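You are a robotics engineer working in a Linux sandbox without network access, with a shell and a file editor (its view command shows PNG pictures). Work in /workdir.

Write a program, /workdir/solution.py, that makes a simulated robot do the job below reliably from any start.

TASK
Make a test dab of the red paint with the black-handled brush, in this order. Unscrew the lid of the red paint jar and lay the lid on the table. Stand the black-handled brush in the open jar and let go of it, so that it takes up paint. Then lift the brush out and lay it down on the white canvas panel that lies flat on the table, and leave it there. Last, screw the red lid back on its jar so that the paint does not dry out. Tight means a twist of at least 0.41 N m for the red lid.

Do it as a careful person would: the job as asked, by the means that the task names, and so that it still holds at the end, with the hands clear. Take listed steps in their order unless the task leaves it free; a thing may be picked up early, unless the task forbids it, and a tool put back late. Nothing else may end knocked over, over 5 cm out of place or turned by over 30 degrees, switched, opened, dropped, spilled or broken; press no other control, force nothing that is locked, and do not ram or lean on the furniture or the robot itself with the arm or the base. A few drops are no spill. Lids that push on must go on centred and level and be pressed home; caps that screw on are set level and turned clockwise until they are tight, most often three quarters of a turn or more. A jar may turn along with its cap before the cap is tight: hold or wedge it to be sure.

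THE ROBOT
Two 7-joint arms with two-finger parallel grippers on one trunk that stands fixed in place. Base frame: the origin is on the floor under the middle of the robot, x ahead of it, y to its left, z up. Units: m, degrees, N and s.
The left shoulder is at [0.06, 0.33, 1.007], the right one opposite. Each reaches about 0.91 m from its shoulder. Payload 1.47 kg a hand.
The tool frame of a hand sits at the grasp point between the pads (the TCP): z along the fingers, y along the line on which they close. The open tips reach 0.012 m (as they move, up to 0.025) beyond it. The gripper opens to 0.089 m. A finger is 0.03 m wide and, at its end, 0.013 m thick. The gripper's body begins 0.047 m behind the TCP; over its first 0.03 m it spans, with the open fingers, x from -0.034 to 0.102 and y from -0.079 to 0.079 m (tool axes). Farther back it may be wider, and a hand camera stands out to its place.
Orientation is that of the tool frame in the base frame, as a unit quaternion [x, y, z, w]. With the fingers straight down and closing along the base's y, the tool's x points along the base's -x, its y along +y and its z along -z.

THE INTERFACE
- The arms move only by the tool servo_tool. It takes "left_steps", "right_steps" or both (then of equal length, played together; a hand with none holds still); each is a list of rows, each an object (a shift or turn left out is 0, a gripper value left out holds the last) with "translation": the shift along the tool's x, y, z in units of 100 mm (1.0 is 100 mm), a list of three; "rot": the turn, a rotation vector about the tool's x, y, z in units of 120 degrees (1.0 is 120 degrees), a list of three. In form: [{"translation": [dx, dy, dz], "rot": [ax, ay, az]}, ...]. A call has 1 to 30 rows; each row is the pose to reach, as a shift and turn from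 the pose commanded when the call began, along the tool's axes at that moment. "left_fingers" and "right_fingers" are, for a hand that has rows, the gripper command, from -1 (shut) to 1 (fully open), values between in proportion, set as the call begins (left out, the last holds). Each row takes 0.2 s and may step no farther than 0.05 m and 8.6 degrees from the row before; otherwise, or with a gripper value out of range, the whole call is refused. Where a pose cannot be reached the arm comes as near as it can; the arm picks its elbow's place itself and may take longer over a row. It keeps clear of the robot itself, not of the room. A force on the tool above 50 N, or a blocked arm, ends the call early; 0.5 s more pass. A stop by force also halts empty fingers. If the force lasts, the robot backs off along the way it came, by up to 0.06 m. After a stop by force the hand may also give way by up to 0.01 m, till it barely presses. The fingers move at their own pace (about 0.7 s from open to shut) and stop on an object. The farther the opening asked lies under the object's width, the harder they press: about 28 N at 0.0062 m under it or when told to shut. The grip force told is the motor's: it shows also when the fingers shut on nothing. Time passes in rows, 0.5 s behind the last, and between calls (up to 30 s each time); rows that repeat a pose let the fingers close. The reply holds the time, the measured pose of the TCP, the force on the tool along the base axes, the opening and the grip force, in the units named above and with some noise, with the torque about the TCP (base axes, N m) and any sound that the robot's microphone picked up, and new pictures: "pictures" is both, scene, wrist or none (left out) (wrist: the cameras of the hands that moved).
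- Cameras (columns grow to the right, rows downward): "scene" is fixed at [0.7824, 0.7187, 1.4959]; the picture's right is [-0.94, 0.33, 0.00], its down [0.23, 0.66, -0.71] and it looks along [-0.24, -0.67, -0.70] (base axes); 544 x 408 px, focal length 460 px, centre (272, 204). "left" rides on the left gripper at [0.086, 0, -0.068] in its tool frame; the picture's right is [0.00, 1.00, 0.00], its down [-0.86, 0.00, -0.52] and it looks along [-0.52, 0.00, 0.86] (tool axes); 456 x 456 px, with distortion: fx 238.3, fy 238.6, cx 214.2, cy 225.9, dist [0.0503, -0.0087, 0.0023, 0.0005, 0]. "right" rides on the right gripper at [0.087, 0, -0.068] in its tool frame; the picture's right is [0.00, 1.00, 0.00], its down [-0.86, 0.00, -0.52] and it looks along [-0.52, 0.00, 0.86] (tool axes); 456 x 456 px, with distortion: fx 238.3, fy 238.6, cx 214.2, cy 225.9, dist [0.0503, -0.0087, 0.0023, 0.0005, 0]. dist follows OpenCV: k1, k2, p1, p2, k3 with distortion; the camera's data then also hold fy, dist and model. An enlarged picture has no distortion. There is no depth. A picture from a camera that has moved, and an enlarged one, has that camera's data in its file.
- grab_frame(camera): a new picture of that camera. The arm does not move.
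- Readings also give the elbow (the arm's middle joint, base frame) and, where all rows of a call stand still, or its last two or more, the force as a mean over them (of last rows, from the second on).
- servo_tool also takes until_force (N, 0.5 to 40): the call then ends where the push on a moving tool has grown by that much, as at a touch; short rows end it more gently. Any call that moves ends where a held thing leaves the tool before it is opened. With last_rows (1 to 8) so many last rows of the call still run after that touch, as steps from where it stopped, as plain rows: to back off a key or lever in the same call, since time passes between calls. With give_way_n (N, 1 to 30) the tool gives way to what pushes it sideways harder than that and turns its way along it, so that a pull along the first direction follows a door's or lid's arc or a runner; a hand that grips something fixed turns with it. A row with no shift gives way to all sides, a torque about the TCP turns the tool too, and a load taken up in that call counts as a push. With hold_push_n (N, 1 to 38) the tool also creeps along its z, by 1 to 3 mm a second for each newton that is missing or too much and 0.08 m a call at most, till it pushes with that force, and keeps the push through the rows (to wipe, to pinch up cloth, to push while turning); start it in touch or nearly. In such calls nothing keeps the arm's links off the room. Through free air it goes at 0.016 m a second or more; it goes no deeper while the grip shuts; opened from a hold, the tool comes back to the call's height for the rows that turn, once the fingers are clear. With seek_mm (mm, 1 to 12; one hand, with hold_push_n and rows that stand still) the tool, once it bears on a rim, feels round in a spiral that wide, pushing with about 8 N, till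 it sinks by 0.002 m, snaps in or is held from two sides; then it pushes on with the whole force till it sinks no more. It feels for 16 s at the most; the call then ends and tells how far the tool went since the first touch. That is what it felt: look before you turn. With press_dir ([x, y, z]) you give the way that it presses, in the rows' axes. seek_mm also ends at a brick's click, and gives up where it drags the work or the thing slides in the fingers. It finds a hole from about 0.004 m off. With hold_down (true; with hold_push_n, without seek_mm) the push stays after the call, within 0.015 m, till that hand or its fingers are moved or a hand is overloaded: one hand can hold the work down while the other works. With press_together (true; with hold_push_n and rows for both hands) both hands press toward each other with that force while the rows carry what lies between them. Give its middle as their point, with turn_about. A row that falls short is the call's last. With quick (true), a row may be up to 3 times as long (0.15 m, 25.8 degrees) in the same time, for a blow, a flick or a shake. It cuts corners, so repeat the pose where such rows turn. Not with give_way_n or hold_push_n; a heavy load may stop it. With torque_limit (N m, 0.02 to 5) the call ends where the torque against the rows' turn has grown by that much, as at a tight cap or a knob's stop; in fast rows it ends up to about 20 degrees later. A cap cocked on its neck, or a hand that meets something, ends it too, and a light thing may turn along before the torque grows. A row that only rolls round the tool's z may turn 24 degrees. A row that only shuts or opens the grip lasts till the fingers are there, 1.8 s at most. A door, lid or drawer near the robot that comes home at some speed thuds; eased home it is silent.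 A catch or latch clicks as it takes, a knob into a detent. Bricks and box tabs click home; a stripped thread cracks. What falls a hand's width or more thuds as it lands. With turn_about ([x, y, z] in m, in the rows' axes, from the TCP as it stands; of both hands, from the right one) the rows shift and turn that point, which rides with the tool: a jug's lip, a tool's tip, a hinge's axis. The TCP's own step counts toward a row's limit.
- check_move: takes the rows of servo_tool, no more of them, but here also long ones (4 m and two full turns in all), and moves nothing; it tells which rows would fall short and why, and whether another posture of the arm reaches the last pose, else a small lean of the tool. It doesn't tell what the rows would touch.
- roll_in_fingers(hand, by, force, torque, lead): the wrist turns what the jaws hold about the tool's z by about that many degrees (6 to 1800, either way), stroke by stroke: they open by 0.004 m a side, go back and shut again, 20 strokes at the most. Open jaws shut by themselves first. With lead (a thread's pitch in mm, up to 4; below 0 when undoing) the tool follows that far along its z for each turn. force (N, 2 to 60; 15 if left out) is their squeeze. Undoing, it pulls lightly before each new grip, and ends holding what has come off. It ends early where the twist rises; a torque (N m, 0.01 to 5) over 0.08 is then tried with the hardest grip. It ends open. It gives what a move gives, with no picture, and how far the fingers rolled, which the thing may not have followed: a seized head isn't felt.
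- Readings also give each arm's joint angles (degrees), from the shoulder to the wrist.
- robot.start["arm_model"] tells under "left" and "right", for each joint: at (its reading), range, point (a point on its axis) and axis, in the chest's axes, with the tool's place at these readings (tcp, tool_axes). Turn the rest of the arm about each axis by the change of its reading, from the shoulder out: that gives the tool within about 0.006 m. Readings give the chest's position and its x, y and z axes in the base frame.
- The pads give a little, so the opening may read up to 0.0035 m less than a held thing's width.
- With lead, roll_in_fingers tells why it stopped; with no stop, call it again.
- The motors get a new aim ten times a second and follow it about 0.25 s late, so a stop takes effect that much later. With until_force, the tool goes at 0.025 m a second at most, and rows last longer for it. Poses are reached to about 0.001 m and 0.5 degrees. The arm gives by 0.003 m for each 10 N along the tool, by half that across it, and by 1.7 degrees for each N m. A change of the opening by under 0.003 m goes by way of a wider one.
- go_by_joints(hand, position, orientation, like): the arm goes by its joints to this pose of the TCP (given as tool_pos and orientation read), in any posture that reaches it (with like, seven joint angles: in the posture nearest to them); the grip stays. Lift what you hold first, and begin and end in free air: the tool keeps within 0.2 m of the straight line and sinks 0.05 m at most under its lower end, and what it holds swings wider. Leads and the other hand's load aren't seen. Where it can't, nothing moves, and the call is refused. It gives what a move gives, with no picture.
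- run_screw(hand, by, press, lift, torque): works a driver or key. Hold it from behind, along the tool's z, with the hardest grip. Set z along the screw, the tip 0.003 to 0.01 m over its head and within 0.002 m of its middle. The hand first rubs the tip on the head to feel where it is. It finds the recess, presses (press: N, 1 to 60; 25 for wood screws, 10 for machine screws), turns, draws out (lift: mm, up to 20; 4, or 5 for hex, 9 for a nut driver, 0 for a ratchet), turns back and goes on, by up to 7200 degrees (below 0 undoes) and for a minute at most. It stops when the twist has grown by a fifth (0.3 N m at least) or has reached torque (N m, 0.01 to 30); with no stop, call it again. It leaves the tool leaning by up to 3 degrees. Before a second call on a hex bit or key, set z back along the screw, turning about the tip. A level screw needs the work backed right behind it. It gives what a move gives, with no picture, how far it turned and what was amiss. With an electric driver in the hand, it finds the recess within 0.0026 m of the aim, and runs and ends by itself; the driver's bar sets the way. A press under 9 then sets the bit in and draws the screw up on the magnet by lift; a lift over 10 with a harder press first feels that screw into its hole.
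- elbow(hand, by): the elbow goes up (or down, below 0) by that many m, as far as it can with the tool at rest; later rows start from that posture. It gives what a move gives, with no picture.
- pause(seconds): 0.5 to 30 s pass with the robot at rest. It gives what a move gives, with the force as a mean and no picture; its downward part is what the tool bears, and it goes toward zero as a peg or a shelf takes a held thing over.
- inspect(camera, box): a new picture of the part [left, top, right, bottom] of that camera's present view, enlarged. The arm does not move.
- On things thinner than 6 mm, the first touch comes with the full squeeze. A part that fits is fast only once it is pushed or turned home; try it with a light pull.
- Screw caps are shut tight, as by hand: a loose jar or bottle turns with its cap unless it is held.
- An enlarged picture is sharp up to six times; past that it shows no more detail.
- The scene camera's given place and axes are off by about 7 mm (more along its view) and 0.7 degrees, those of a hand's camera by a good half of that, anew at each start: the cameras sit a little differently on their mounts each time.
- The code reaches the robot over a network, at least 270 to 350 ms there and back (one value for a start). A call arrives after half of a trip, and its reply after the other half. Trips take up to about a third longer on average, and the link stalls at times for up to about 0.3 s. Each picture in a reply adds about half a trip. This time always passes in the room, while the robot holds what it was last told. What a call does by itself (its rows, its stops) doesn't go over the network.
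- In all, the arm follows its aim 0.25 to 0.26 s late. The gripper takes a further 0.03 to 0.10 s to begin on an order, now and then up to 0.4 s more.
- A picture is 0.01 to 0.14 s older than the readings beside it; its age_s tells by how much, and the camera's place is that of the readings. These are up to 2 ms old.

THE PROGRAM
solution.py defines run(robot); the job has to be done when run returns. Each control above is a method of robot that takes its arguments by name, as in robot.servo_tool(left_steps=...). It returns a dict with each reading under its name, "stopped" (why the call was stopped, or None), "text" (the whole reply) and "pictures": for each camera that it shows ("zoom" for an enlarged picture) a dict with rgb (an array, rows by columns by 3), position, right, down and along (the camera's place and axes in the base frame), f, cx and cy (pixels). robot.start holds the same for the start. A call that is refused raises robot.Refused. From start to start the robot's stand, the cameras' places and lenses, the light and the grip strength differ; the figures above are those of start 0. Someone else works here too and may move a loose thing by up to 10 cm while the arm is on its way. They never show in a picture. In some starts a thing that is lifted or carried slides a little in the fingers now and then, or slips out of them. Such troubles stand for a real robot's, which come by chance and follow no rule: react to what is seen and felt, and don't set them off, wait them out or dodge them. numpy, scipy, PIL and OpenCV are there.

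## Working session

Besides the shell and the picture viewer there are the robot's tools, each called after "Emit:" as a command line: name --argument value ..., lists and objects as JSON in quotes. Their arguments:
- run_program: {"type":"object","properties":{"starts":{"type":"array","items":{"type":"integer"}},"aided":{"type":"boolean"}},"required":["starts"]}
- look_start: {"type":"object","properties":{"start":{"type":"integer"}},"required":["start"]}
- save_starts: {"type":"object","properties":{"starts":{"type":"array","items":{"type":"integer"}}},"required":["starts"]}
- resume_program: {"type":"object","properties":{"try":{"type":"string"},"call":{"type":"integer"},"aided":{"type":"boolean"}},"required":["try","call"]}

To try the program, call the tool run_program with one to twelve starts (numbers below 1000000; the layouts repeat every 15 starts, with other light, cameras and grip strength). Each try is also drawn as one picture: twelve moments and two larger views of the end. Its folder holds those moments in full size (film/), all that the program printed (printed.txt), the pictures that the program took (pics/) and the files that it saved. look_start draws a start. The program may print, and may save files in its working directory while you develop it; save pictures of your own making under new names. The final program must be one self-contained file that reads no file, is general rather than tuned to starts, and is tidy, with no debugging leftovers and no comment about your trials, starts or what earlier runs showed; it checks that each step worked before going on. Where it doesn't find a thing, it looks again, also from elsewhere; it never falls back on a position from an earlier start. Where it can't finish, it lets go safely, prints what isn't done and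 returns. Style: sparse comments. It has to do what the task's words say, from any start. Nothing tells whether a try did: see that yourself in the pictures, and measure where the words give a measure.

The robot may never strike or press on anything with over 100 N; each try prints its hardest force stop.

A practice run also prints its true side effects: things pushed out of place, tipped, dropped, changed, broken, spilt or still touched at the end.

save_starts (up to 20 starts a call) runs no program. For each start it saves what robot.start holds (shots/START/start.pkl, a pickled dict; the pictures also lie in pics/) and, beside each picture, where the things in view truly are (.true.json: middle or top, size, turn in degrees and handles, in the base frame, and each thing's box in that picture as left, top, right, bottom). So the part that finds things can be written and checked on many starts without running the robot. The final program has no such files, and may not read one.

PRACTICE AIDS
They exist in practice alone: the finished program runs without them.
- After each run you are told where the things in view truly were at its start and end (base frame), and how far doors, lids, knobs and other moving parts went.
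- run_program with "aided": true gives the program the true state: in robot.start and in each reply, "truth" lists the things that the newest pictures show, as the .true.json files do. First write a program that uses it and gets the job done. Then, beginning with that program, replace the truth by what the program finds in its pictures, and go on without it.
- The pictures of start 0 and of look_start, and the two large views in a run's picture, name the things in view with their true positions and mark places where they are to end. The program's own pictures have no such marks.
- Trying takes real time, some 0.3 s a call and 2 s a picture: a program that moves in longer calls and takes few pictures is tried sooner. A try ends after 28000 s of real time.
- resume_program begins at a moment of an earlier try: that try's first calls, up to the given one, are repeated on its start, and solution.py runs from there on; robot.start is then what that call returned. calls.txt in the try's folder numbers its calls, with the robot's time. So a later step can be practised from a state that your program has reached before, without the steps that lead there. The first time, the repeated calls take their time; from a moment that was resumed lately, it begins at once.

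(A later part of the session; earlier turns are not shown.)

```bash
cd /workdir && cat dev/job0.py dev/aid.py dev/vision0.py
```

```text
PSI, TURN_TILT, LID_DEPTH, LID_GAP = 75.0, 10.0, 0.0165, 0.072
GRIP_AT = 0.122


class Job:
    def __init__(self, robot):
        self.robot = robot
        self.left, self.right = Hand(robot, "left"), Hand(robot, "right")
        self.left.other, self.right.other = self.right, self.left
        self.eyes = Eyes(robot, (self.left, self.right))
        self.table = 0.75

    def lid_pose(self, middle, az, above=0.0):
        return middle - LID_DEPTH * lean(az, TURN_TILT)[:, 2] + above * UP, az, TURN_TILT

    def survey(self):
        L, E = self.left, self.eyes
        E.snap("start", "scene")
        jar = E.jar()
        L.swing(jar + 0.24 * UP, PSI, -15, [0, 60, 90])
        E.snap("wide", "left")
        jar = E.jar()
        L.move(jar + 0.14 * UP - 0.08 * heading(PSI), PSI, -10)
        E.snap("over", "left", ("lid", E.lid(), 0.11))
        L.move(*self.lid_pose(E.lid(), PSI, 0.05))
        E.snap("slant", "left", ("lid", E.lid(), 0.11), ("fingers", L.p + 0.005 * L.R[:, 2], 0.14))

    def hold_jar(self, what):
        L, R, E = self.left, self.right, self.eyes
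        tilt = -71.0
        for attempt in range(3):
            jar = E.jar()
            grasp = jar + 0.027 * UP - 0.011 * lean(PSI, tilt)[:, 2]
            ready = grasp - 0.07 * heading(PSI)
            if R.pose()[2] > -60:
                R.swing(ready + 0.17 * UP - 0.06 * heading(PSI), PSI, tilt, [125, 61, -150])
            R.move(ready + 0.02 * UP, PSI, tilt, gap=FULL_GAP)
            E.snap("ready", "left")
            if norm(E.jar() - jar) < 0.004:
                break
            R.move(R.aim - 0.08 * heading(PSI) + 0.12 * UP)
            L.move(*self.lid_pose(E.jar() + 0.059 * UP, PSI, 0.05))
        R.move(ready, until_force=4)
        R.move(grasp, until_force=5)
        R.settle(grasp)
        R.grip(0)
        E.snap("held", "left", (what, E.jar() + 0.06 * UP, 0.11))

    def unscrew(self):
        L, R, E = self.left, self.right, self.eyes
        self.hold_jar("lid")
        axis = E.jar() + 0.059 * UP
        L.move(*self.lid_pose(axis, PSI - 45, 0.025), gap=LID_GAP)
        L.move(*self.lid_pose(axis, PSI - 45), until_force=4)
        L.settle(self.lid_pose(axis, PSI - 45)[0])
        for stroke in range(8):
            L.grip(0)
            if stroke == 0:
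                for _ in range(5):
                    L.turn(axis, 6, step=2)
                L.turn(axis, 60, rise=0.0006)
            else:
                L.turn(axis, 90, rise=0.0008)
            if stroke >= 2:
                base, z = L.aim, R.p[2]
                L.play([(base + 0.008 * UP * min(k / 4, 1), *L.pose()[1:]) for k in range(1, 8)])
                debug("pull", L.force, R.force, R.p[2] - z, L.p - base)
                if R.p[2] - z < 0.0008 and L.p[2] - base[2] > 0.0065:
                    break
                L.go(base)
            L.grip(LID_GAP)
            L.turn(axis, -90)
        L.move(L.aim + 0.012 * UP, step=0.01)
        E.snap("lifted", "left", ("lid", E.lid(), 0.11))
        if L.gap < 0.05:
            raise Trouble("lost lid")

    def lay_lid(self):
        L, R, E = self.left, self.right, self.eyes
        jar = E.jar()
        E.snap("spot", "scene")
        spot = jar + [-0.10, 0.09, 0.006]
        tip, d = E.brush()
        for k in (138, 155, 170, 20, 0, 40, 120):
            spot = jar + 0.14 * heading(k) + 0.006 * UP
            if spot[0] > 0.5 and segment_distance(spot, tip, tip + BRUSH_LENGTH * d) > 0.075:
                break
        p, az, tilt = self.lid_pose(spot, PSI)
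        L.move(p * FLAT + L.aim[2] * UP, az, tilt)
        L.move(p + 0.012 * UP)
        debug("lid in hand", L.R.T @ (E.lid() - L.p))
        E.snap("lowered", "left", ("lid", E.lid(), 0.11))
        L.go(p - 0.01 * UP, step=0.003, until_force=3)
        debug("lid touch", L.p - p)
        L.grip(LID_GAP)
        L.move(*self.lid_pose(spot, PSI, 0.05))
        E.snap("laid", "left", ("lid", E.lid(), 0.11))
        L.rise(self.table + 0.13)
        self.let_go_of_jar()

    def let_go_of_jar(self):
        R = self.right
        R.grip(FULL_GAP)
        R.move(R.aim - 0.07 * heading(PSI) + 0.005 * UP, step=0.02)
        R.move(R.aim - 0.06 * heading(PSI) + 0.17 * UP)
        R.swing(R.shoulder * FLAT + 0.38 * heading(-25) + (self.table + 0.3) * UP, 90, 0, [0, 80, -115])

    def pinch_pose(self, point, az, tilt, gap=0.03):
        R = lean(az, tilt)
        return point - tip_reach(0.006) * R[:, 2] + FINGER_WIDTH / 2 * R[:, 0]

    def pick_brush(self):
        L, E = self.left, self.eyes
        for attempt in range(3):
            tip, d = E.brush()
            az = azimuth(-d)
            corner = (tip + GRIP_AT * d) * FLAT + self.table * UP
            P = self.pinch_pose(corner, az, -20)
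            L.move(P + 0.13 * UP, az, -20, gap=0.05)
            E.snap("brush", "left")
            L.move(P + 0.04 * UP)
            E.snap("brushnear", "left", ("brush", tip + 0.075 * d, 0.2))
            if norm(E.brush()[0] - tip) < 0.006:
                break
        L.move(P + 0.008 * UP, gap=0.03)
        L.go(P - 0.006 * UP, step=0.002, until_force=2.5)
        debug("touch", L.p - P)
        L.go(L.p + 0.0005 * UP)
        L.grip(0)
        E.snap("pinched", "left")
        L.move(L.aim + 0.05 * UP, step=0.015)
        E.snap("raised", "left")

    def held_tip(self):
        tip, d = self.eyes.brush()
        L = self.left
        debug("in hand", L.R.T @ (tip - L.p), L.R.T @ d)
        return L.R.T @ (tip - L.p), L.R.T @ d

    def stand_brush(self):
        L, E = self.left, self.eyes
        jar = E.jar()
        tip, d = self.held_tip()
        h = 60
        az, tilt = h - 180, 40
        L.move(L.aim + 0.07 * UP)
        L.move(jar + 0.095 * UP + 0.05 * heading(h) - lean(az, tilt) @ tip, az, tilt)
        E.snap("beside", "left", ("jar", jar + 0.06 * UP, 0.16))
        E.snap("beside", "scene", ("brush", L.p, 0.3))
        jar = E.jar()
        tip, d = self.held_tip()
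        R = lean(az, tilt)
        L.move(jar + 0.08 * UP - R @ tip)
        E.snap("above", "left", ("jar", jar + 0.06 * UP, 0.16))
        L.move(jar + 0.014 * UP - 0.016 * heading(h) - R @ tip, step=0.01, until_force=4)
        L.go(jar - 0.004 * UP - 0.018 * heading(h) - R @ tip, step=0.002, until_force=1.5)
        debug("tip", L.p + L.R @ tip - jar)
        L.grip(0.03)
        L.move(L.aim - 0.06 * R[:, 2])
        L.wait(10)
        E.snap("stands", "left")
        E.snap("stands", "scene", ("brush", jar + 0.07 * UP, 0.25))

    def take_brush(self):
        L, E = self.left, self.eyes
        for attempt in range(3):
            tip, d = E.brush()
            h, a = azimuth(d), np.degrees(np.arccos(d[2]))
            az, tilt = h - 180, 90 - a - 38
            R = lean(az, tilt)
            n = np.cross(R[:, 1], d)
            n *= np.sign(n[2])
            P = self.pinch_pose(tip + GRIP_AT * d - 0.007 * n, az, tilt)
            L.move(P - 0.06 * R[:, 2] + 0.06 * R[:, 1], az, tilt, gap=0.05)
            E.snap("aside1", "left")
            L.move(P - 0.06 * R[:, 2] - 0.06 * R[:, 1], az, tilt)
            E.snap("aside2", "left")
            L.move(P - 0.05 * R[:, 2])
            E.snap("regrasp", "left")
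            if norm(E.brush()[0] - tip) < 0.006:
                break
        L.move(P, step=0.015, gap=0.035)
        L.settle(P)
        L.grip(0)
        jar = E.jar()
        held, _ = self.held_tip()
        R = lean(az, tilt + 6)
        L.move(tip + 0.006 * UP + 0.003 * heading(h) - R @ held, az, tilt + 6)
        L.move(jar + 0.058 * UP - R @ held, step=0.01)
        self.robot.pause(seconds=4)
        L.move(jar + 0.085 * UP - R @ held, step=0.015)
        E.snap("out", "left")

    def lay_brush(self):
        L, E = self.left, self.eyes
        E.snap("panel", "scene")
        panel, yaw = E.panel()
        held, d = self.held_tip()
        az, tilt = yaw - 39, -38
        R = lean(az, tilt)
        goal = panel + BRUSH_LENGTH / 2 * heading(az) + BRUSH_RADIUS * UP
        debug("reach", L.can_reach((goal + 0.1 * UP - R @ held, az, tilt), (goal - R @ held, az, tilt)))
        L.move(goal + 0.10 * UP - 0.06 * heading(az) - R @ held, az, tilt)
        E.snap("panel", "left")
        panel, yaw = E.panel()
        held, d = self.held_tip()
        tilt = -np.degrees(np.arctan2(-d[2], -d[0]))
        debug("tilt", tilt)
        R = lean(az, tilt)
        goal = panel + BRUSH_LENGTH / 2 * heading(az) + BRUSH_RADIUS * UP
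        L.move(goal + 0.02 * UP - R @ held, az, tilt)
        E.snap("panelnear", "left")
        L.go(goal - 0.008 * UP - R @ held, step=0.003, until_force=2)
        L.grip(0.03)
        L.move(L.aim + 0.13 * UP)
        E.snap("dabbed", "left")
        E.snap("dabbed", "scene", ("panel", panel, 0.4))

    def screw_on(self):
        L, R, E = self.left, self.right, self.eyes
        jar = E.jar()
        L.move(jar + 0.14 * UP - 0.08 * heading(PSI), PSI, -10, gap=FULL_GAP)
        E.snap("over2", "left", ("jar", E.jar() + 0.06 * UP, 0.11))
        L.move(*self.lid_pose(E.jar() + 0.059 * UP, PSI, 0.05))
        E.snap("slant2", "left", ("jar", E.jar() + 0.06 * UP, 0.11), ("fingers", L.p + 0.005 * L.R[:, 2], 0.14))
        self.hold_jar("jar")
        for attempt in range(3):
            lid = E.lid()
            L.move(*self.lid_pose(lid, PSI, 0.10), gap=LID_GAP + 0.004)
            L.move(*self.lid_pose(lid, PSI, 0.04))
            E.snap("fetch", "left", ("lid", E.lid(), 0.11))
            if norm(E.lid() - lid) < 0.003:
                break
        p = self.lid_pose(lid, PSI)[0]
        L.move(p + 0.008 * UP)
        L.go(p - 0.007 * UP, step=0.002, until_force=2.5)
        debug("table touch", L.p - p)
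        L.go(L.p + (tip_reach(0.057) - tip_reach(L.gap) + 0.0005) * UP)
        L.grip(0)
        E.snap("gripped", "left", ("lid", E.lid(), 0.11))
        L.move(L.aim + 0.08 * UP, step=0.02)
        E.snap("carried", "left", ("lid", E.lid(), 0.11))
        held = L.R.T @ (E.lid() - L.p)
        debug("lid in hand", held)
        az = PSI + 45
        Rm = lean(az, TURN_TILT)
        axis = E.jar() + 0.059 * UP
        L.move(axis + 0.024 * UP - Rm @ held, az, TURN_TILT)
        E.snap("hover", "left", ("lid", E.lid(), 0.11))
        E.snap("hover", "right")
        held = L.R.T @ (E.lid() - L.p)
        debug("lid in hand", held)
        p = axis - Rm @ held
        L.move(p + 0.014 * UP)
        L.go(p - 0.006 * UP, step=0.002, until_force=3)
        if (L.p - p)[2] > 0.005:
            L.play([L.pose()] * 3, hold_push_n=8, seek_mm=6, press_dir=(L.aim_R.T @ -UP).tolist())
        debug("sunk", L.p - p, L.force)
        if (L.p - p)[2] > 0.005:
            raise Trouble("not seated")
        axis = L.p + L.R @ held
        L.go(L.aim - 0.003 * UP)
        for stroke in range(8):
            if not L.turn(axis, -90, step=5, rise=-0.0009, torque_limit=0.3):
                break
            L.grip(LID_GAP)
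            L.turn(axis, 90)
            L.grip(0)
        for i in range(25):
            if L.pose()[1] < PSI - 52:
                L.grip(LID_GAP)
                L.turn(axis, 60)
                L.grip(0)
            L.turn(axis, -2.5, step=1.25)
            debug("twist", L.torque[2], R.torque[2])
            if L.torque[2] > 0.58:
                break
        L.grip(LID_GAP)
        L.move(*self.lid_pose(axis, PSI, 0.05))
        E.snap("shut", "left", ("lid", E.lid(), 0.11))
        L.rise(self.table + 0.2)
        self.let_go_of_jar()


def run(robot):
    job = Job(robot)
    for step in (job.survey, job.unscrew, job.lay_lid, job.pick_brush, job.stand_brush, job.take_brush, job.lay_brush, job.screw_on):
        print("==", step.__name__)
        try:
            step()
        except (Trouble, robot.Refused) as e:
            print("TROUBLE", e)
            break
    job.eyes.snap("end", "scene")
    job.eyes.snap("end", "left")


import pickle, time as _time
_n = [0]
_last = {}


def debug(*a):
    print(" ", *[np.round(x, 4).tolist() if isinstance(x, np.ndarray) else round(x, 4) if isinstance(x, float) else x for x in a])


def log(hand, r):
    n = hand.name
    extra = [l[:140] for l in r["text"].split("\n") if not l.startswith(("left_", "right_", "chest", "clock", "stopped", "stops so")) and "joints allow" not in l]
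    _, az, tilt = hand.pose()
    print(f"[{r['clock']:.1f}] {n[0]} {r[n+'_tool_pos']} az={az:.0f},{tilt:.0f} gap={r[n+'_finger_gap']} g={r[n+'_grip_force']} F={np.round(hand.force,1).tolist()} Tz={r[n+'_torque'][2]} q={[round(x) for x in r[n+'_joint angles']]} {(r['stopped'] or '')[11:90]} {extra or ''}")
    watch(r)


def watch(r):
    for t in r.get("truth", []):
        if t["name"] in ("jar of red paint", "red lid", "paint brush", "small canvas panel"):
            old = _last.get(t["name"])
            now = (t["centre"], t["yaw"], t["tilt"])
            if old is None or norm(np.subtract(old[0][0], now[0])) > 0.0015 or abs(wrap(old[0][1] - now[1])) > 2 or abs(old[0][2] - now[2]) > 1:
                print("      T", t["name"], *now)
                _last[t["name"]] = (now, t)
            else:
                _last[t["name"]] = (old[0], t)


def true(name):
    return _last[name][1]


def record(tag, cam, pic, reply, hands):
    watch(reply)
    _n[0] += 1
    d = dict(tag=tag, cam=cam, pic=pic, truth={k: v[1] for k, v in _last.items()}, hands={h.name: (h.p, h.R, h.gap) for h in hands}, keys=list(reply))
    pickle.dump(d, open(f"look_{_n[0]:03d}_{tag}.pkl", "wb"))


class Eyes:
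    """Stand-in for the first aided version: takes the planned pictures, answers with the truth."""

    def __init__(self, robot, hands):
        self.robot, self.hands = robot, hands
        watch(robot.start)

    def snap(self, tag, cam, *zooms):
        r = self.robot.grab_frame(camera=cam)
        pic = r["pictures"][cam]
        record(tag, cam, pic, r, self.hands)
        for name, P, size in zooms:
            d = P - pic["position"]
            z = d @ pic["along"]
            u, v = pic["cx"] + pic["f"] * (d @ pic["right"]) / z, pic["cy"] + pic["f"] * (d @ pic["down"]) / z
            h = size * pic["f"] / z / 2
            H, W = pic["rgb"].shape[:2]
            try:
                r = self.robot.inspect(camera=cam, box=[int(max(0, u - h)), int(max(0, v - h)), int(min(W, u + h)), int(min(H, v + h))])
                record(tag + "-" + name, cam, r["pictures"]["zoom"], r, self.hands)
            except self.robot.Refused as e:
                print("refused", e)

    def jar(self):
        return np.array(true("jar of red paint")["centre"]) - 0.031 * UP

    def lid(self):
        return np.array(true("red lid")["centre"])

    def brush(self):
        t = true("paint brush")
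        d = heading(t["yaw"]) * cos(t["tilt"]) - UP * sin(t["tilt"])
        return np.array(t["centre"]) + d * BRUSH_LENGTH / 2, -d

    def panel(self):
        t = true("small canvas panel")
        return np.array(t["centre"]) + 0.002 * UP, t["yaw"] + 90
```

```bash
cd /workdir && cat dev/vision.py; cat dev/vt.py dev/show.py
```

```text
Fit = namedtuple("Fit", "middle share tilt")


class View:
    """A picture without distortion, and where it was taken from."""

    def __init__(self, camera, picture, shift=0.0):
        self.camera = camera
        self.f, self.centre = picture["f"], np.array([picture["cx"], picture["cy"]]) - 0.5
        self.position = np.array(picture["position"]) + shift
        self.axes = Rot.from_matrix(np.column_stack([picture[k] for k in ("right", "down", "along")])).as_matrix()
        self.rgb = picture["rgb"].astype(np.float32)
        self.size = np.array(self.rgb.shape[1::-1])
        if "dist" in picture:
            lens = [np.array([[self.f, 0, self.centre[0]], [0, fy, self.centre[1]], [0, 0, 1]])
                    for fy in (picture["fy"], self.f)]
            maps = cv2.initUndistortRectifyMap(lens[0], np.array(picture["dist"]), None, lens[1],
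                                               tuple(map(int, self.size)), cv2.CV_32FC1)
            self.rgb = cv2.remap(self.rgb, *maps, cv2.INTER_LINEAR, borderMode=cv2.BORDER_REPLICATE)

    def project(self, points):
        local = (points - self.position) @ self.axes
        return self.centre + self.f * local[..., :2] / np.maximum(local[..., 2:], 1e-3)

    def ray(self, pixel):
        return unit(self.axes @ np.r_[(pixel - self.centre) / self.f, 1])

    def on_level(self, pixel, z):
        ray = self.ray(pixel)
        return self.position + ray * (z - self.position[2]) / min(ray[2], -0.01)

    def scale(self, point):
        """Pixels to a metre at this point."""
        return self.f / max((point - self.position) @ self.axes[:, 2], 1e-3)

    def shows(self, pixels, margin=1):
        return np.all((pixels >= margin) & (pixels <= self.size - 1 - margin), axis=-1)

    def sample(self, image, pixels):
        u, v = (pixels[..., i].astype(np.float32).reshape(-1, pixels.shape[-2]) for i in (0, 1))
        values = cv2.remap(image, u, v, cv2.INTER_LINEAR, borderMode=cv2.BORDER_REPLICATE)
        return values.reshape(pixels.shape[:-1] + image.shape[2:])

    @cached_property
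    def balanced(self):
        """The colours, scaled so that the white table reads 1."""
        pixels = self.rgb[::4, ::4].reshape(-1, 3)
        least = pixels.min(axis=1)
        return self.rgb / np.median(pixels[least >= np.percentile(least, 75)], axis=0)

    @cached_property
    def brightness(self):
        return self.balanced.mean(axis=2)

    @cached_property
    def redness(self):
        return self.balanced[..., 0] - self.balanced[..., 1:].mean(axis=2)

    def from_above(self, middle, half, step):
        """The level through middle as a map (rows along x, columns along y): points, colours, where it is in view."""
        line = np.arange(-half, half, step)
        points = middle + np.stack([*np.meshgrid(line, line, indexing="ij"), np.zeros((len(line),) * 2)], axis=-1)
        pixels = self.project(points)
        return points, self.sample(self.balanced, pixels), self.shows(pixels, 2)


def fit_outline(view, image, outline, guess, search, contrast):
    """Fits outline(params) -> (points, tangents, inner points) to where image falls off outward.

    Returns the params and the share of the outline that lies on such an edge."""
    params = np.array(guess, float)
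    for span in (search, search / 2, 0.0025, 0.002):
        points, tangents, inner = outline(params)
        scale = view.scale(points.mean(axis=0))
        pixels = view.project(points)
        normals = (view.project(points + 1e-4 * tangents) - pixels) @ [[0, 1], [-1, 0]]
        normals /= np.linalg.norm(normals, axis=1, keepdims=True) + 1e-9
        normals *= np.sign(np.sum(normals * (pixels - view.project(inner)), axis=1, keepdims=True))
        steps = np.arange(-span * scale - 3, span * scale + 3, 0.25)
        profiles = view.sample(image, pixels[:, None] + steps[:, None] * normals[:, None])
        fall = -ndimage.gaussian_filter1d(profiles, 5, axis=1, order=1, mode="nearest") * 16
        seen = (fall.max(axis=1) > contrast) & view.shows(pixels, 3)
        if seen.sum() < 12:
            return params, 0.0
        edges = pixels + steps[fall.argmax(axis=1), None] * normals

        def misses(trial):
            return np.sum((view.project(outline(trial)[0]) - edges) * normals, axis=1)[seen] / scale * 1000

        params = least_squares(misses, params, loss="cauchy", f_scale=max(0.8, span * 150), x_scale=0.001, max_nfev=25).x
    return params, np.sum(np.abs(misses(params)) < max(1.0, 1000 / scale)) / len(points)


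def ring(count=90):
    return np.array([heading(a) for a in np.arange(count) * 360 / count])


def fit_lid(view, middle, free=FLAT, hinge=None, search=0.008):
    """The lid's middle and its tilt about hinge; free marks the coordinates that may differ from the guess."""
    out, free = ring(), np.eye(3)[np.array(free, bool)]
    near = out @ (view.position - middle) > LID_RADIUS
    edge = out * LID_RADIUS + np.where(near, -0.46, 0.46)[:, None] * LID_HEIGHT * UP

    def outline(params):
        centre = middle + params[:len(free)] @ free
        tipped = 0 if hinge is None else np.cross(hinge, edge) * params[-1] / LID_RADIUS
        return centre + edge + tipped, np.cross(UP, out), centre

    params, share = fit_outline(view, view.redness, outline, np.zeros(len(free) + (hinge is not None)), search, 0.12)
    tilt = 0.0 if hinge is None else np.degrees(params[-1] / LID_RADIUS)
    return Fit(outline(params)[2], share, tilt)


def fit_mouth(view, middle, search=0.01):
    """The middle of the open jar's mouth."""
    out = ring()

    def outline(params):
        centre = middle + np.r_[params, 0]
        return centre + out * MOUTH_RADIUS, np.cross(UP, out), centre

    params, share = fit_outline(view, np.minimum(view.redness - view.brightness, -0.45), outline, [0, 0], search, 0.07)
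    return Fit(outline(params)[2], share, 0.0)


def red_patches(view, z=None):
    """Places of red patches about as wide as the lid, on the level z or else as far off as their size tells."""
    mask = cv2.morphologyEx((view.redness > 0.05 + 0.3 * view.brightness).astype(np.uint8), cv2.MORPH_OPEN, np.ones((3, 3)))
    places = []
    for contour in cv2.findContours(mask, cv2.RETR_EXTERNAL, cv2.CHAIN_APPROX_NONE)[0]:
        pixel, sides, _ = cv2.minAreaRect(contour)
        pixel, (narrow, wide) = np.array(pixel), np.sort(sides) + 1
        if narrow < max(6, 0.3 * wide):
            continue
        if z is None:
            ray = view.ray(pixel)
            places.append(view.position + ray * 2 * LID_RADIUS * view.f / wide / (ray @ view.axes[:, 2]))
        elif 0.03 < wide / view.scale(view.on_level(pixel, z)) < 0.09:
            places.append(view.on_level(pixel, z))
    return places


def fit_fingers(view, tcp, axes, gap):
    """How far the fingers seem to lie from where they are, along the tool's axes."""
    tip, side = tip_reach(gap) - 0.002, gap / 2
    edges = [((-0.009, side, tip), (0.009, side, tip)),
             ((-0.0145, side, tip - 0.005), (-0.0145, side, tip - 0.022)),
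             ((0.015, side + 0.0035, tip), (0.015, side + 0.006, tip)),
             ((0.015, side + 0.0073, tip - 0.003), (0.015, side + 0.0073, tip - 0.012))]
    points = np.vstack([np.linspace(a, b, 10) for a, b in edges])
    tangents = np.repeat([np.subtract(b, a) * 50 for a, b in edges], 10, axis=0)
    inner = np.tile([0, side + 0.003, tip - 0.012], (len(points), 1))
    points, tangents, inner = (np.vstack([a, a * [1, -1, 1]]) @ axes.T for a in (points, tangents, inner))
    return fit_outline(view, -view.brightness, lambda s: (tcp + axes @ s + points, tangents, tcp + axes @ s + inner),
                       np.zeros(3), 0.012, 0.15)


def thin_dark(light, width):
    """How much darker than their bright surroundings lines up to width pixels wide are (0 to 1)."""
    around = cv2.morphologyEx(light, cv2.MORPH_CLOSE, cv2.getStructuringElement(cv2.MORPH_ELLIPSE, (int(width) | 1,) * 2))
    return np.where(around > 0.4, 1 - light / np.maximum(around, 0.4), 0).astype(np.float32)


def find_lying_brush(view, near, half=0.3):
    """Tip of the black-handled brush and the direction from there to the handle's end, or None."""
    step = max(0.001, 0.7 / view.scale(near))
    points, colours, seen = view.from_above(near, half, step)
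    dark = thin_dark(colours.min(axis=2), 0.02 / step) * seen
    labels, count = ndimage.label(dark > 0.33, np.ones((3, 3)))
    best, found = np.inf, None
    for label, box in enumerate(ndimage.find_objects(labels), 1):
        part = labels[box] == label
        if part.sum() * step ** 2 < 3e-4:
            continue
        spots, tints, weights = points[box][part], colours[box][part], dark[box][part] ** 3
        centre = np.average(spots, axis=0, weights=weights)
        spreads, axes = np.linalg.eigh(np.cov(spots[:, :2].T, aweights=weights))
        way = np.r_[axes[:, 1], 0]
        along = (spots - centre) @ way
        length = np.ptp(along)
        if not 0.86 * BRUSH_LENGTH < length < 1.12 * BRUSH_LENGTH or spreads[0] > 0.004 ** 2:
            continue
        centre, along = centre + way * (along.max() + along.min()) / 2, along - (along.max() + along.min()) / 2
        handle, front, back = (np.average(tints[zone], axis=0, weights=weights[zone]) for zone in
                               (np.abs(along) < 0.035, along > length / 2 - 0.02, along < 0.02 - length / 2))
        debug("brush?", centre, length, handle, np.ptp(front), np.ptp(back))  #DEV
        way = -way if np.ptp(front) > np.ptp(back) else way
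        doubt = handle.max() + 4 * np.ptp(handle)
        if doubt < min(best, BLACK):
            best, found = doubt, (centre - way * BRUSH_LENGTH / 2, way)
    return found
BLACK=2


def standing_brush(jar, toward):
    """Tip and direction of a brush that rests in the jar, leaning toward that heading."""
    way = heading(toward) * sin(REST_LEAN) + UP * cos(REST_LEAN)
    on_rim = jar + JAR_HEIGHT * UP + (MOUTH_RADIUS - 0.003) * heading(toward)
    return on_rim - way * (JAR_HEIGHT - 0.004) / way[2], way


def find_standing_brush(view, jar):
    """The heading toward which the brush leans out of the jar, or None."""
    dark = cv2.GaussianBlur(thin_dark(view.brightness, 0.02 * view.scale(jar + 0.1 * UP)), (0, 0), 1.5)
    headings = np.arange(-180, 180, 1.0)
    along = np.linspace(0.085, 0.155, 30)[:, None]
    pixels = view.project(np.array([tip + along * way for tip, way in (standing_brush(jar, h) for h in headings)]))
    scores = ndimage.uniform_filter1d((view.sample(dark, pixels) * view.shows(pixels)).mean(axis=1), 5, mode="wrap")
    debug("standing", scores.max(), headings[scores.argmax()])  #DEV
    return headings[scores.argmax()] if scores.max() > 0.25 else None


def find_panel(view, near, half=0.3):
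    """Middle of the panel and the heading of its long side, or None."""
    step = 0.002
    points, colours, seen = view.from_above(near, half, step)
    colours = np.log(cv2.GaussianBlur(colours, (0, 0), 0.7) + 0.05)
    light, warmth = colours.mean(axis=2), colours[..., 0] - colours[..., 2]
    clear = ndimage.binary_erosion(seen & (colours.min(axis=2) > -0.9), iterations=3)
    maps = np.dstack([light, warmth, clear]).astype(np.float32)
    n = len(light)
    long, short = (int(round(side / step / 2)) for side in PANEL_SIZE)
    best = (0.0, None, None)
    for yaw in np.arange(-90, 90, 2.0):
        spin = cv2.getRotationMatrix2D((n / 2, n / 2), -yaw, 1)
        light, warmth, clear = np.moveaxis(cv2.warpAffine(maps, spin, (n, n)), 2, 0)
        sides = []
        for axis, away, length in ((0, long, short), (1, short, long)):
            before, after = (np.roll(light, k, axis) for k in (2, -2))
            seam = np.clip((np.minimum(before, after) - light) / 0.03, -1, 1)
            change = np.clip((np.roll(warmth, 2, axis) - np.roll(warmth, -2, axis)) / 0.03, -1, 1)
            for sign in (1, -1):
                edge = ndimage.uniform_filter1d((seam + sign * change + 0.3) * (clear > 0.9), 2 * length, 1 - axis, mode="constant")
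                sides.append(ndimage.shift(np.maximum(edge, 0), np.eye(2)[axis] * -sign * away, order=0))
        score = np.sqrt(sides).mean(axis=0) ** 2
        if score.max() > best[0]:
            best = (score.max(), cv2.invertAffineTransform(spin) @ [*np.unravel_index(score.argmax(), score.shape)[::-1], 1], yaw)
    score, place, yaw = best
    debug("panel", score)  #DEV
    return (points[0, 0] + step * np.r_[place[::-1], 0], yaw) if score > 0.3 else None
import sys, glob, pickle, os
src=''.join(open('/workdir/dev/'+f).read() for f in ('motion.py','vision.py'))
def debug(*a): pass
exec(compile(src,'src','exec'))
np.set_printoptions(precision=4,suppress=True,linewidth=200)
def load(run,tag,k=0):
    fs=sorted(glob.glob(f'/workdir/runs/{run}/look_*_{tag}.pkl'))
    return pickle.load(open(fs[k],'rb')) if len(fs)>(k if k>=0 else -k-1) else None
RUNS=sorted(os.path.basename(p) for p in glob.glob('/workdir/runs/01[24]_start*'))
def save(ims,cols,name='/workdir/tmp/a.png'):
    ims=[np.clip(i,0,255).astype(np.uint8)[:,:,::-1] if i.ndim==3 else np.repeat(np.clip(i,0,255).astype(np.uint8)[:,:,None],3,2) for i in ims]
    H=max(i.shape[0] for i in ims); W=max(i.shape[1] for i in ims)
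    ims=[np.pad(i,((0,H-i.shape[0]),(0,W-i.shape[1]),(0,0))) for i in ims]
    ims+= [np.zeros_like(ims[0])]*(-len(ims)%cols)
    cv2.imwrite(name,np.vstack([np.hstack(ims[i:i+cols]) for i in range(0,len(ims),cols)]))
def dots(im,uv,c=(0,255,0),r=1):
    for u,v in np.reshape(uv,(-1,2)):
        if abs(u)<5000 and abs(v)<5000: cv2.circle(im,(int(round(u)),int(round(v))),r,c,-1)
_S={}
def calib(run):
    if run not in _S:
        d=load(run,'brushnear-brush'); p,R,g=d['hands']['left']; _S[run]=fit_fingers(View('left',d['pic']),p,R,g)[0]
    return _S[run]
def V(run,d): return View(d['cam'],d['pic'],-d['hands']['left'][1]@calib(run) if d['cam']=='left' else 0.0)
import sys, glob, pickle, cv2, numpy as np
out, cols, H = sys.argv[1], int(sys.argv[2]), int(sys.argv[3])
ims=[]
for pat in sys.argv[4:]:
    for f in sorted(glob.glob(pat)):
        d=pickle.load(open(f,'rb')); im=np.ascontiguousarray(d['pic']['rgb'][:,:,::-1])
        s=H/max(im.shape[:2]); im=cv2.resize(im,None,fx=s,fy=s,interpolation=cv2.INTER_AREA)
        im=np.pad(im,((0,H-im.shape[0]),(0,H-im.shape[1]),(0,0)))
        cv2.putText(im,f.split('start')[1].split('/')[0]+' '+f.split('look_')[1][:-4],(3,14),0,0.45,(0,160,0),1); ims.append(im)
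rows=[np.hstack(ims[i:i+cols]) for i in range(0,len(ims),cols)]
W=max(r.shape[1] for r in rows)
cv2.imwrite(out,np.vstack([np.pad(r,((0,0),(0,W-r.shape[1]),(0,0))) for r in rows]))
```

View /workdir/start0/pics/000_scene.png

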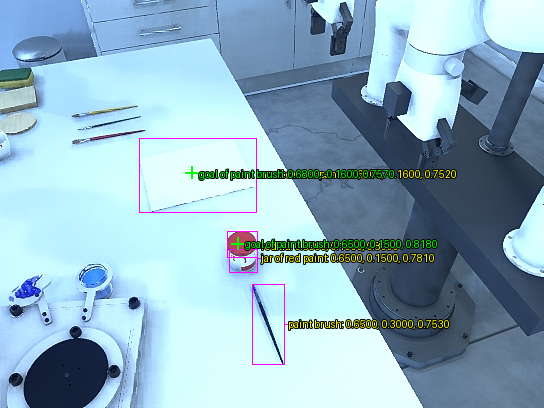

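```bash
cd /workdir && ls runs runs/014_start3 | head -120; python3 dev/show.py tmp/a.png 5 300 'runs/014_start3/look_*_brush.pkl' 'runs/014_start3/look_*_brushnear*.pkl' 'runs/014_start3/look_*_pinched.pkl' 'runs/014_start3/look_*_raised.pkl' 'runs/014_start3/look_*_beside*.pkl' 'runs/014_start3/look_*_above.pkl' 'runs/014_start3/look_*_stands*.pkl' 'runs/014_start3/look_*_regrasp.pkl' 'runs/014_start3/look_*_out.pkl' 'runs/014_start3/look_*_panel*.pkl' 'runs/014_start3/look_*_dabbed*.pkl'
```

```text
runs:
002_start3
003_start3
004_start3
005_start3
006_start3
007_start3
008_start3
009_start3
010_start3
011_start3
012_start0
013_start0
014_start1
014_start10
014_start11
014_start12
014_start13
014_start2
014_start4
014_start5
014_start6
014_start7
014_start8
014_start9ls: cannot access 'runs/014_start3': No such file or directory
Traceback (most recent call last):
  File "/workdir/dev/show.py", line 11, in <module>
    W=max(r.shape[1] for r in rows)
ValueError: max() iterable argument is empty
```

```bash
cd /workdir && R=runs/014_start4; python3 dev/show.py tmp/a.png 5 320 "$R/look_*_brush.pkl" "$R/look_*_brushnear*.pkl" "$R/look_*_pinched.pkl" "$R/look_*_raised.pkl" "$R/look_*_beside*.pkl" "$R/look_*_above.pkl" "$R/look_*_stands*.pkl" "$R/look_*_regrasp.pkl" "$R/look_*_out.pkl" "$R/look_*_panel*.pkl" "$R/look_*_dabbed*.pkl"; ls $R
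```

```text
calls.txt
film
film.png
look_001_start.pkl
look_002_wide.pkl
look_003_over.pkl
look_004_over-lid.pkl
look_005_slant.pkl
look_006_slant-lid.pkl
look_007_slant-fingers.pkl
look_008_ready.pkl
look_009_held.pkl
look_010_held-lid.pkl
look_011_lifted.pkl
look_012_lifted-lid.pkl
look_013_spot.pkl
look_014_lowered.pkl
look_015_lowered-lid.pkl
look_016_laid.pkl
look_017_laid-lid.pkl
look_018_brush.pkl
look_019_brushnear.pkl
look_020_brushnear-brush.pkl
look_021_pinched.pkl
look_022_raised.pkl
look_023_beside.pkl
look_024_beside-jar.pkl
look_025_beside.pkl
look_026_beside-brush.pkl
look_027_above.pkl
look_028_above-jar.pkl
look_029_stands.pkl
look_030_stands.pkl
look_031_stands-brush.pkl
look_032_aside1.pkl
look_033_end.pkl
look_034_end.pkl
pics
printed.txt
solution.py
```

View /workdir/tmp/a.png

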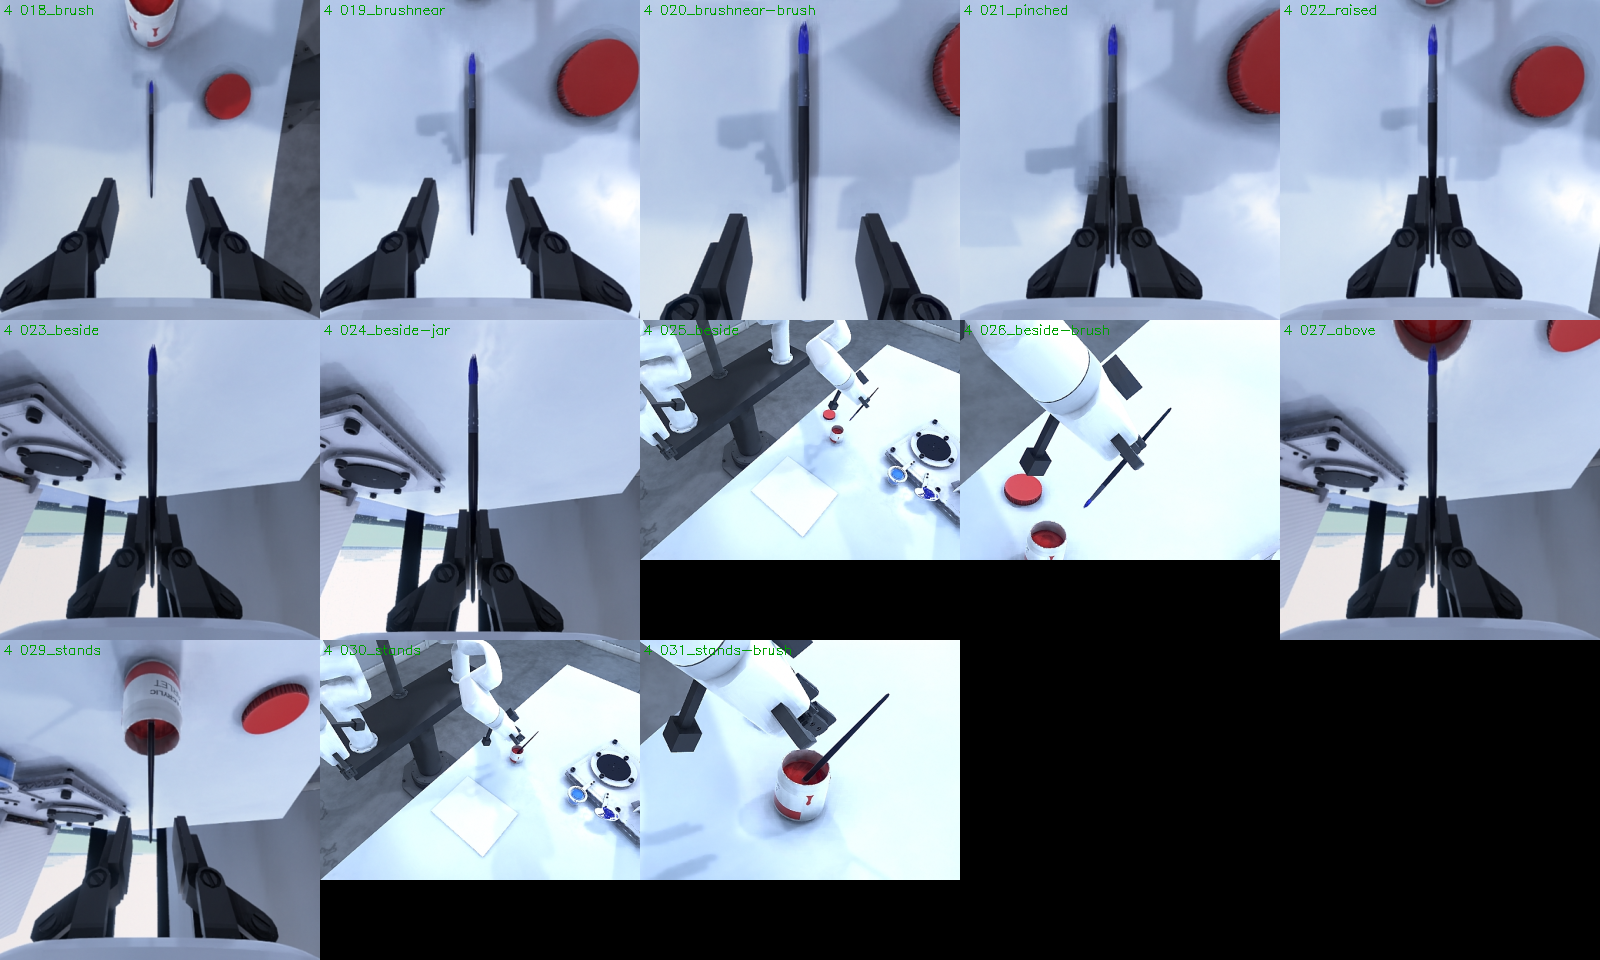

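```bash
cd /workdir && R=runs/014_start5; ls $R | tr '\n' ' '; python3 dev/show.py tmp/a.png 6 270 "$R/look_*_start.pkl" "$R/look_*_wide.pkl" "$R/look_*_over.pkl" "$R/look_*_slant.pkl" "$R/look_*_held.pkl" "$R/look_*_lifted.pkl" "$R/look_*_regrasp.pkl" "$R/look_*_out.pkl" "$R/look_*_panel*.pkl" "$R/look_*_dabbed*.pkl"  "$R/look_*_slant2.pkl" "$R/look_*_fetch.pkl" "$R/look_*_carried.pkl" "$R/look_*_hover.pkl" "$R/look_*_shut.pkl" "$R/look_*_end.pkl"; cat runs/014_start5/calls.txt | head -20
```

```text
calls.txt film film.png look_001_start.pkl look_002_wide.pkl look_003_over.pkl look_004_over-lid.pkl look_005_slant.pkl look_006_slant-lid.pkl look_007_slant-fingers.pkl look_008_ready.pkl look_009_held.pkl look_010_held-lid.pkl look_011_lifted.pkl look_012_lifted-lid.pkl look_013_spot.pkl look_014_lowered.pkl look_015_lowered-lid.pkl look_016_laid.pkl look_017_laid-lid.pkl look_018_brush.pkl look_019_brushnear.pkl look_020_brushnear-brush.pkl look_021_pinched.pkl look_022_raised.pkl look_023_beside.pkl look_024_beside-jar.pkl look_025_beside.pkl look_026_beside-brush.pkl look_027_above.pkl look_028_above-jar.pkl look_029_stands.pkl look_030_stands.pkl look_031_stands-brush.pkl look_032_aside1.pkl look_033_aside2.pkl look_034_regrasp.pkl look_035_out.pkl look_036_panel.pkl look_037_panel.pkl look_038_panelnear.pkl look_039_dabbed.pkl look_040_dabbed.pkl look_041_dabbed-panel.pkl look_042_over2.pkl look_043_over2-jar.pkl look_044_slant2.pkl look_045_slant2-jar.pkl look_046_slant2-fingers.pkl look_047_ready.pkl look_048_held.pkl look_049_held-jar.pkl look_050_fetch.pkl look_051_fetch-lid.pkl look_052_gripped.pkl look_053_gripped-lid.pkl look_054_carried.pkl look_055_carried-lid.pkl look_056_hover.pkl look_057_hover-lid.pkl look_058_hover.pkl look_059_shut.pkl look_060_shut-lid.pkl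 look_061_end.pkl look_062_end.pkl pics printed.txt solution.py 1 0.2 s grab_frame
2 6.2 s go_by_joints
3 6.5 s grab_frame
4 8.7 s servo_tool
5 9.1 s grab_frame
6 9.6 s inspect
7 11.8 s servo_tool
8 12.2 s grab_frame
9 12.7 s inspect
10 13.3 s inspect
11 16.4 s go_by_joints
12 18.7 s servo_tool
13 19.1 s grab_frame
14 21.0 s servo_tool
15 24.7 s servo_tool
16 25.8 s servo_tool
17 26.9 s servo_tool
18 28.0 s servo_tool
19 30.0 s servo_tool
20 30.4 s grab_frame
```

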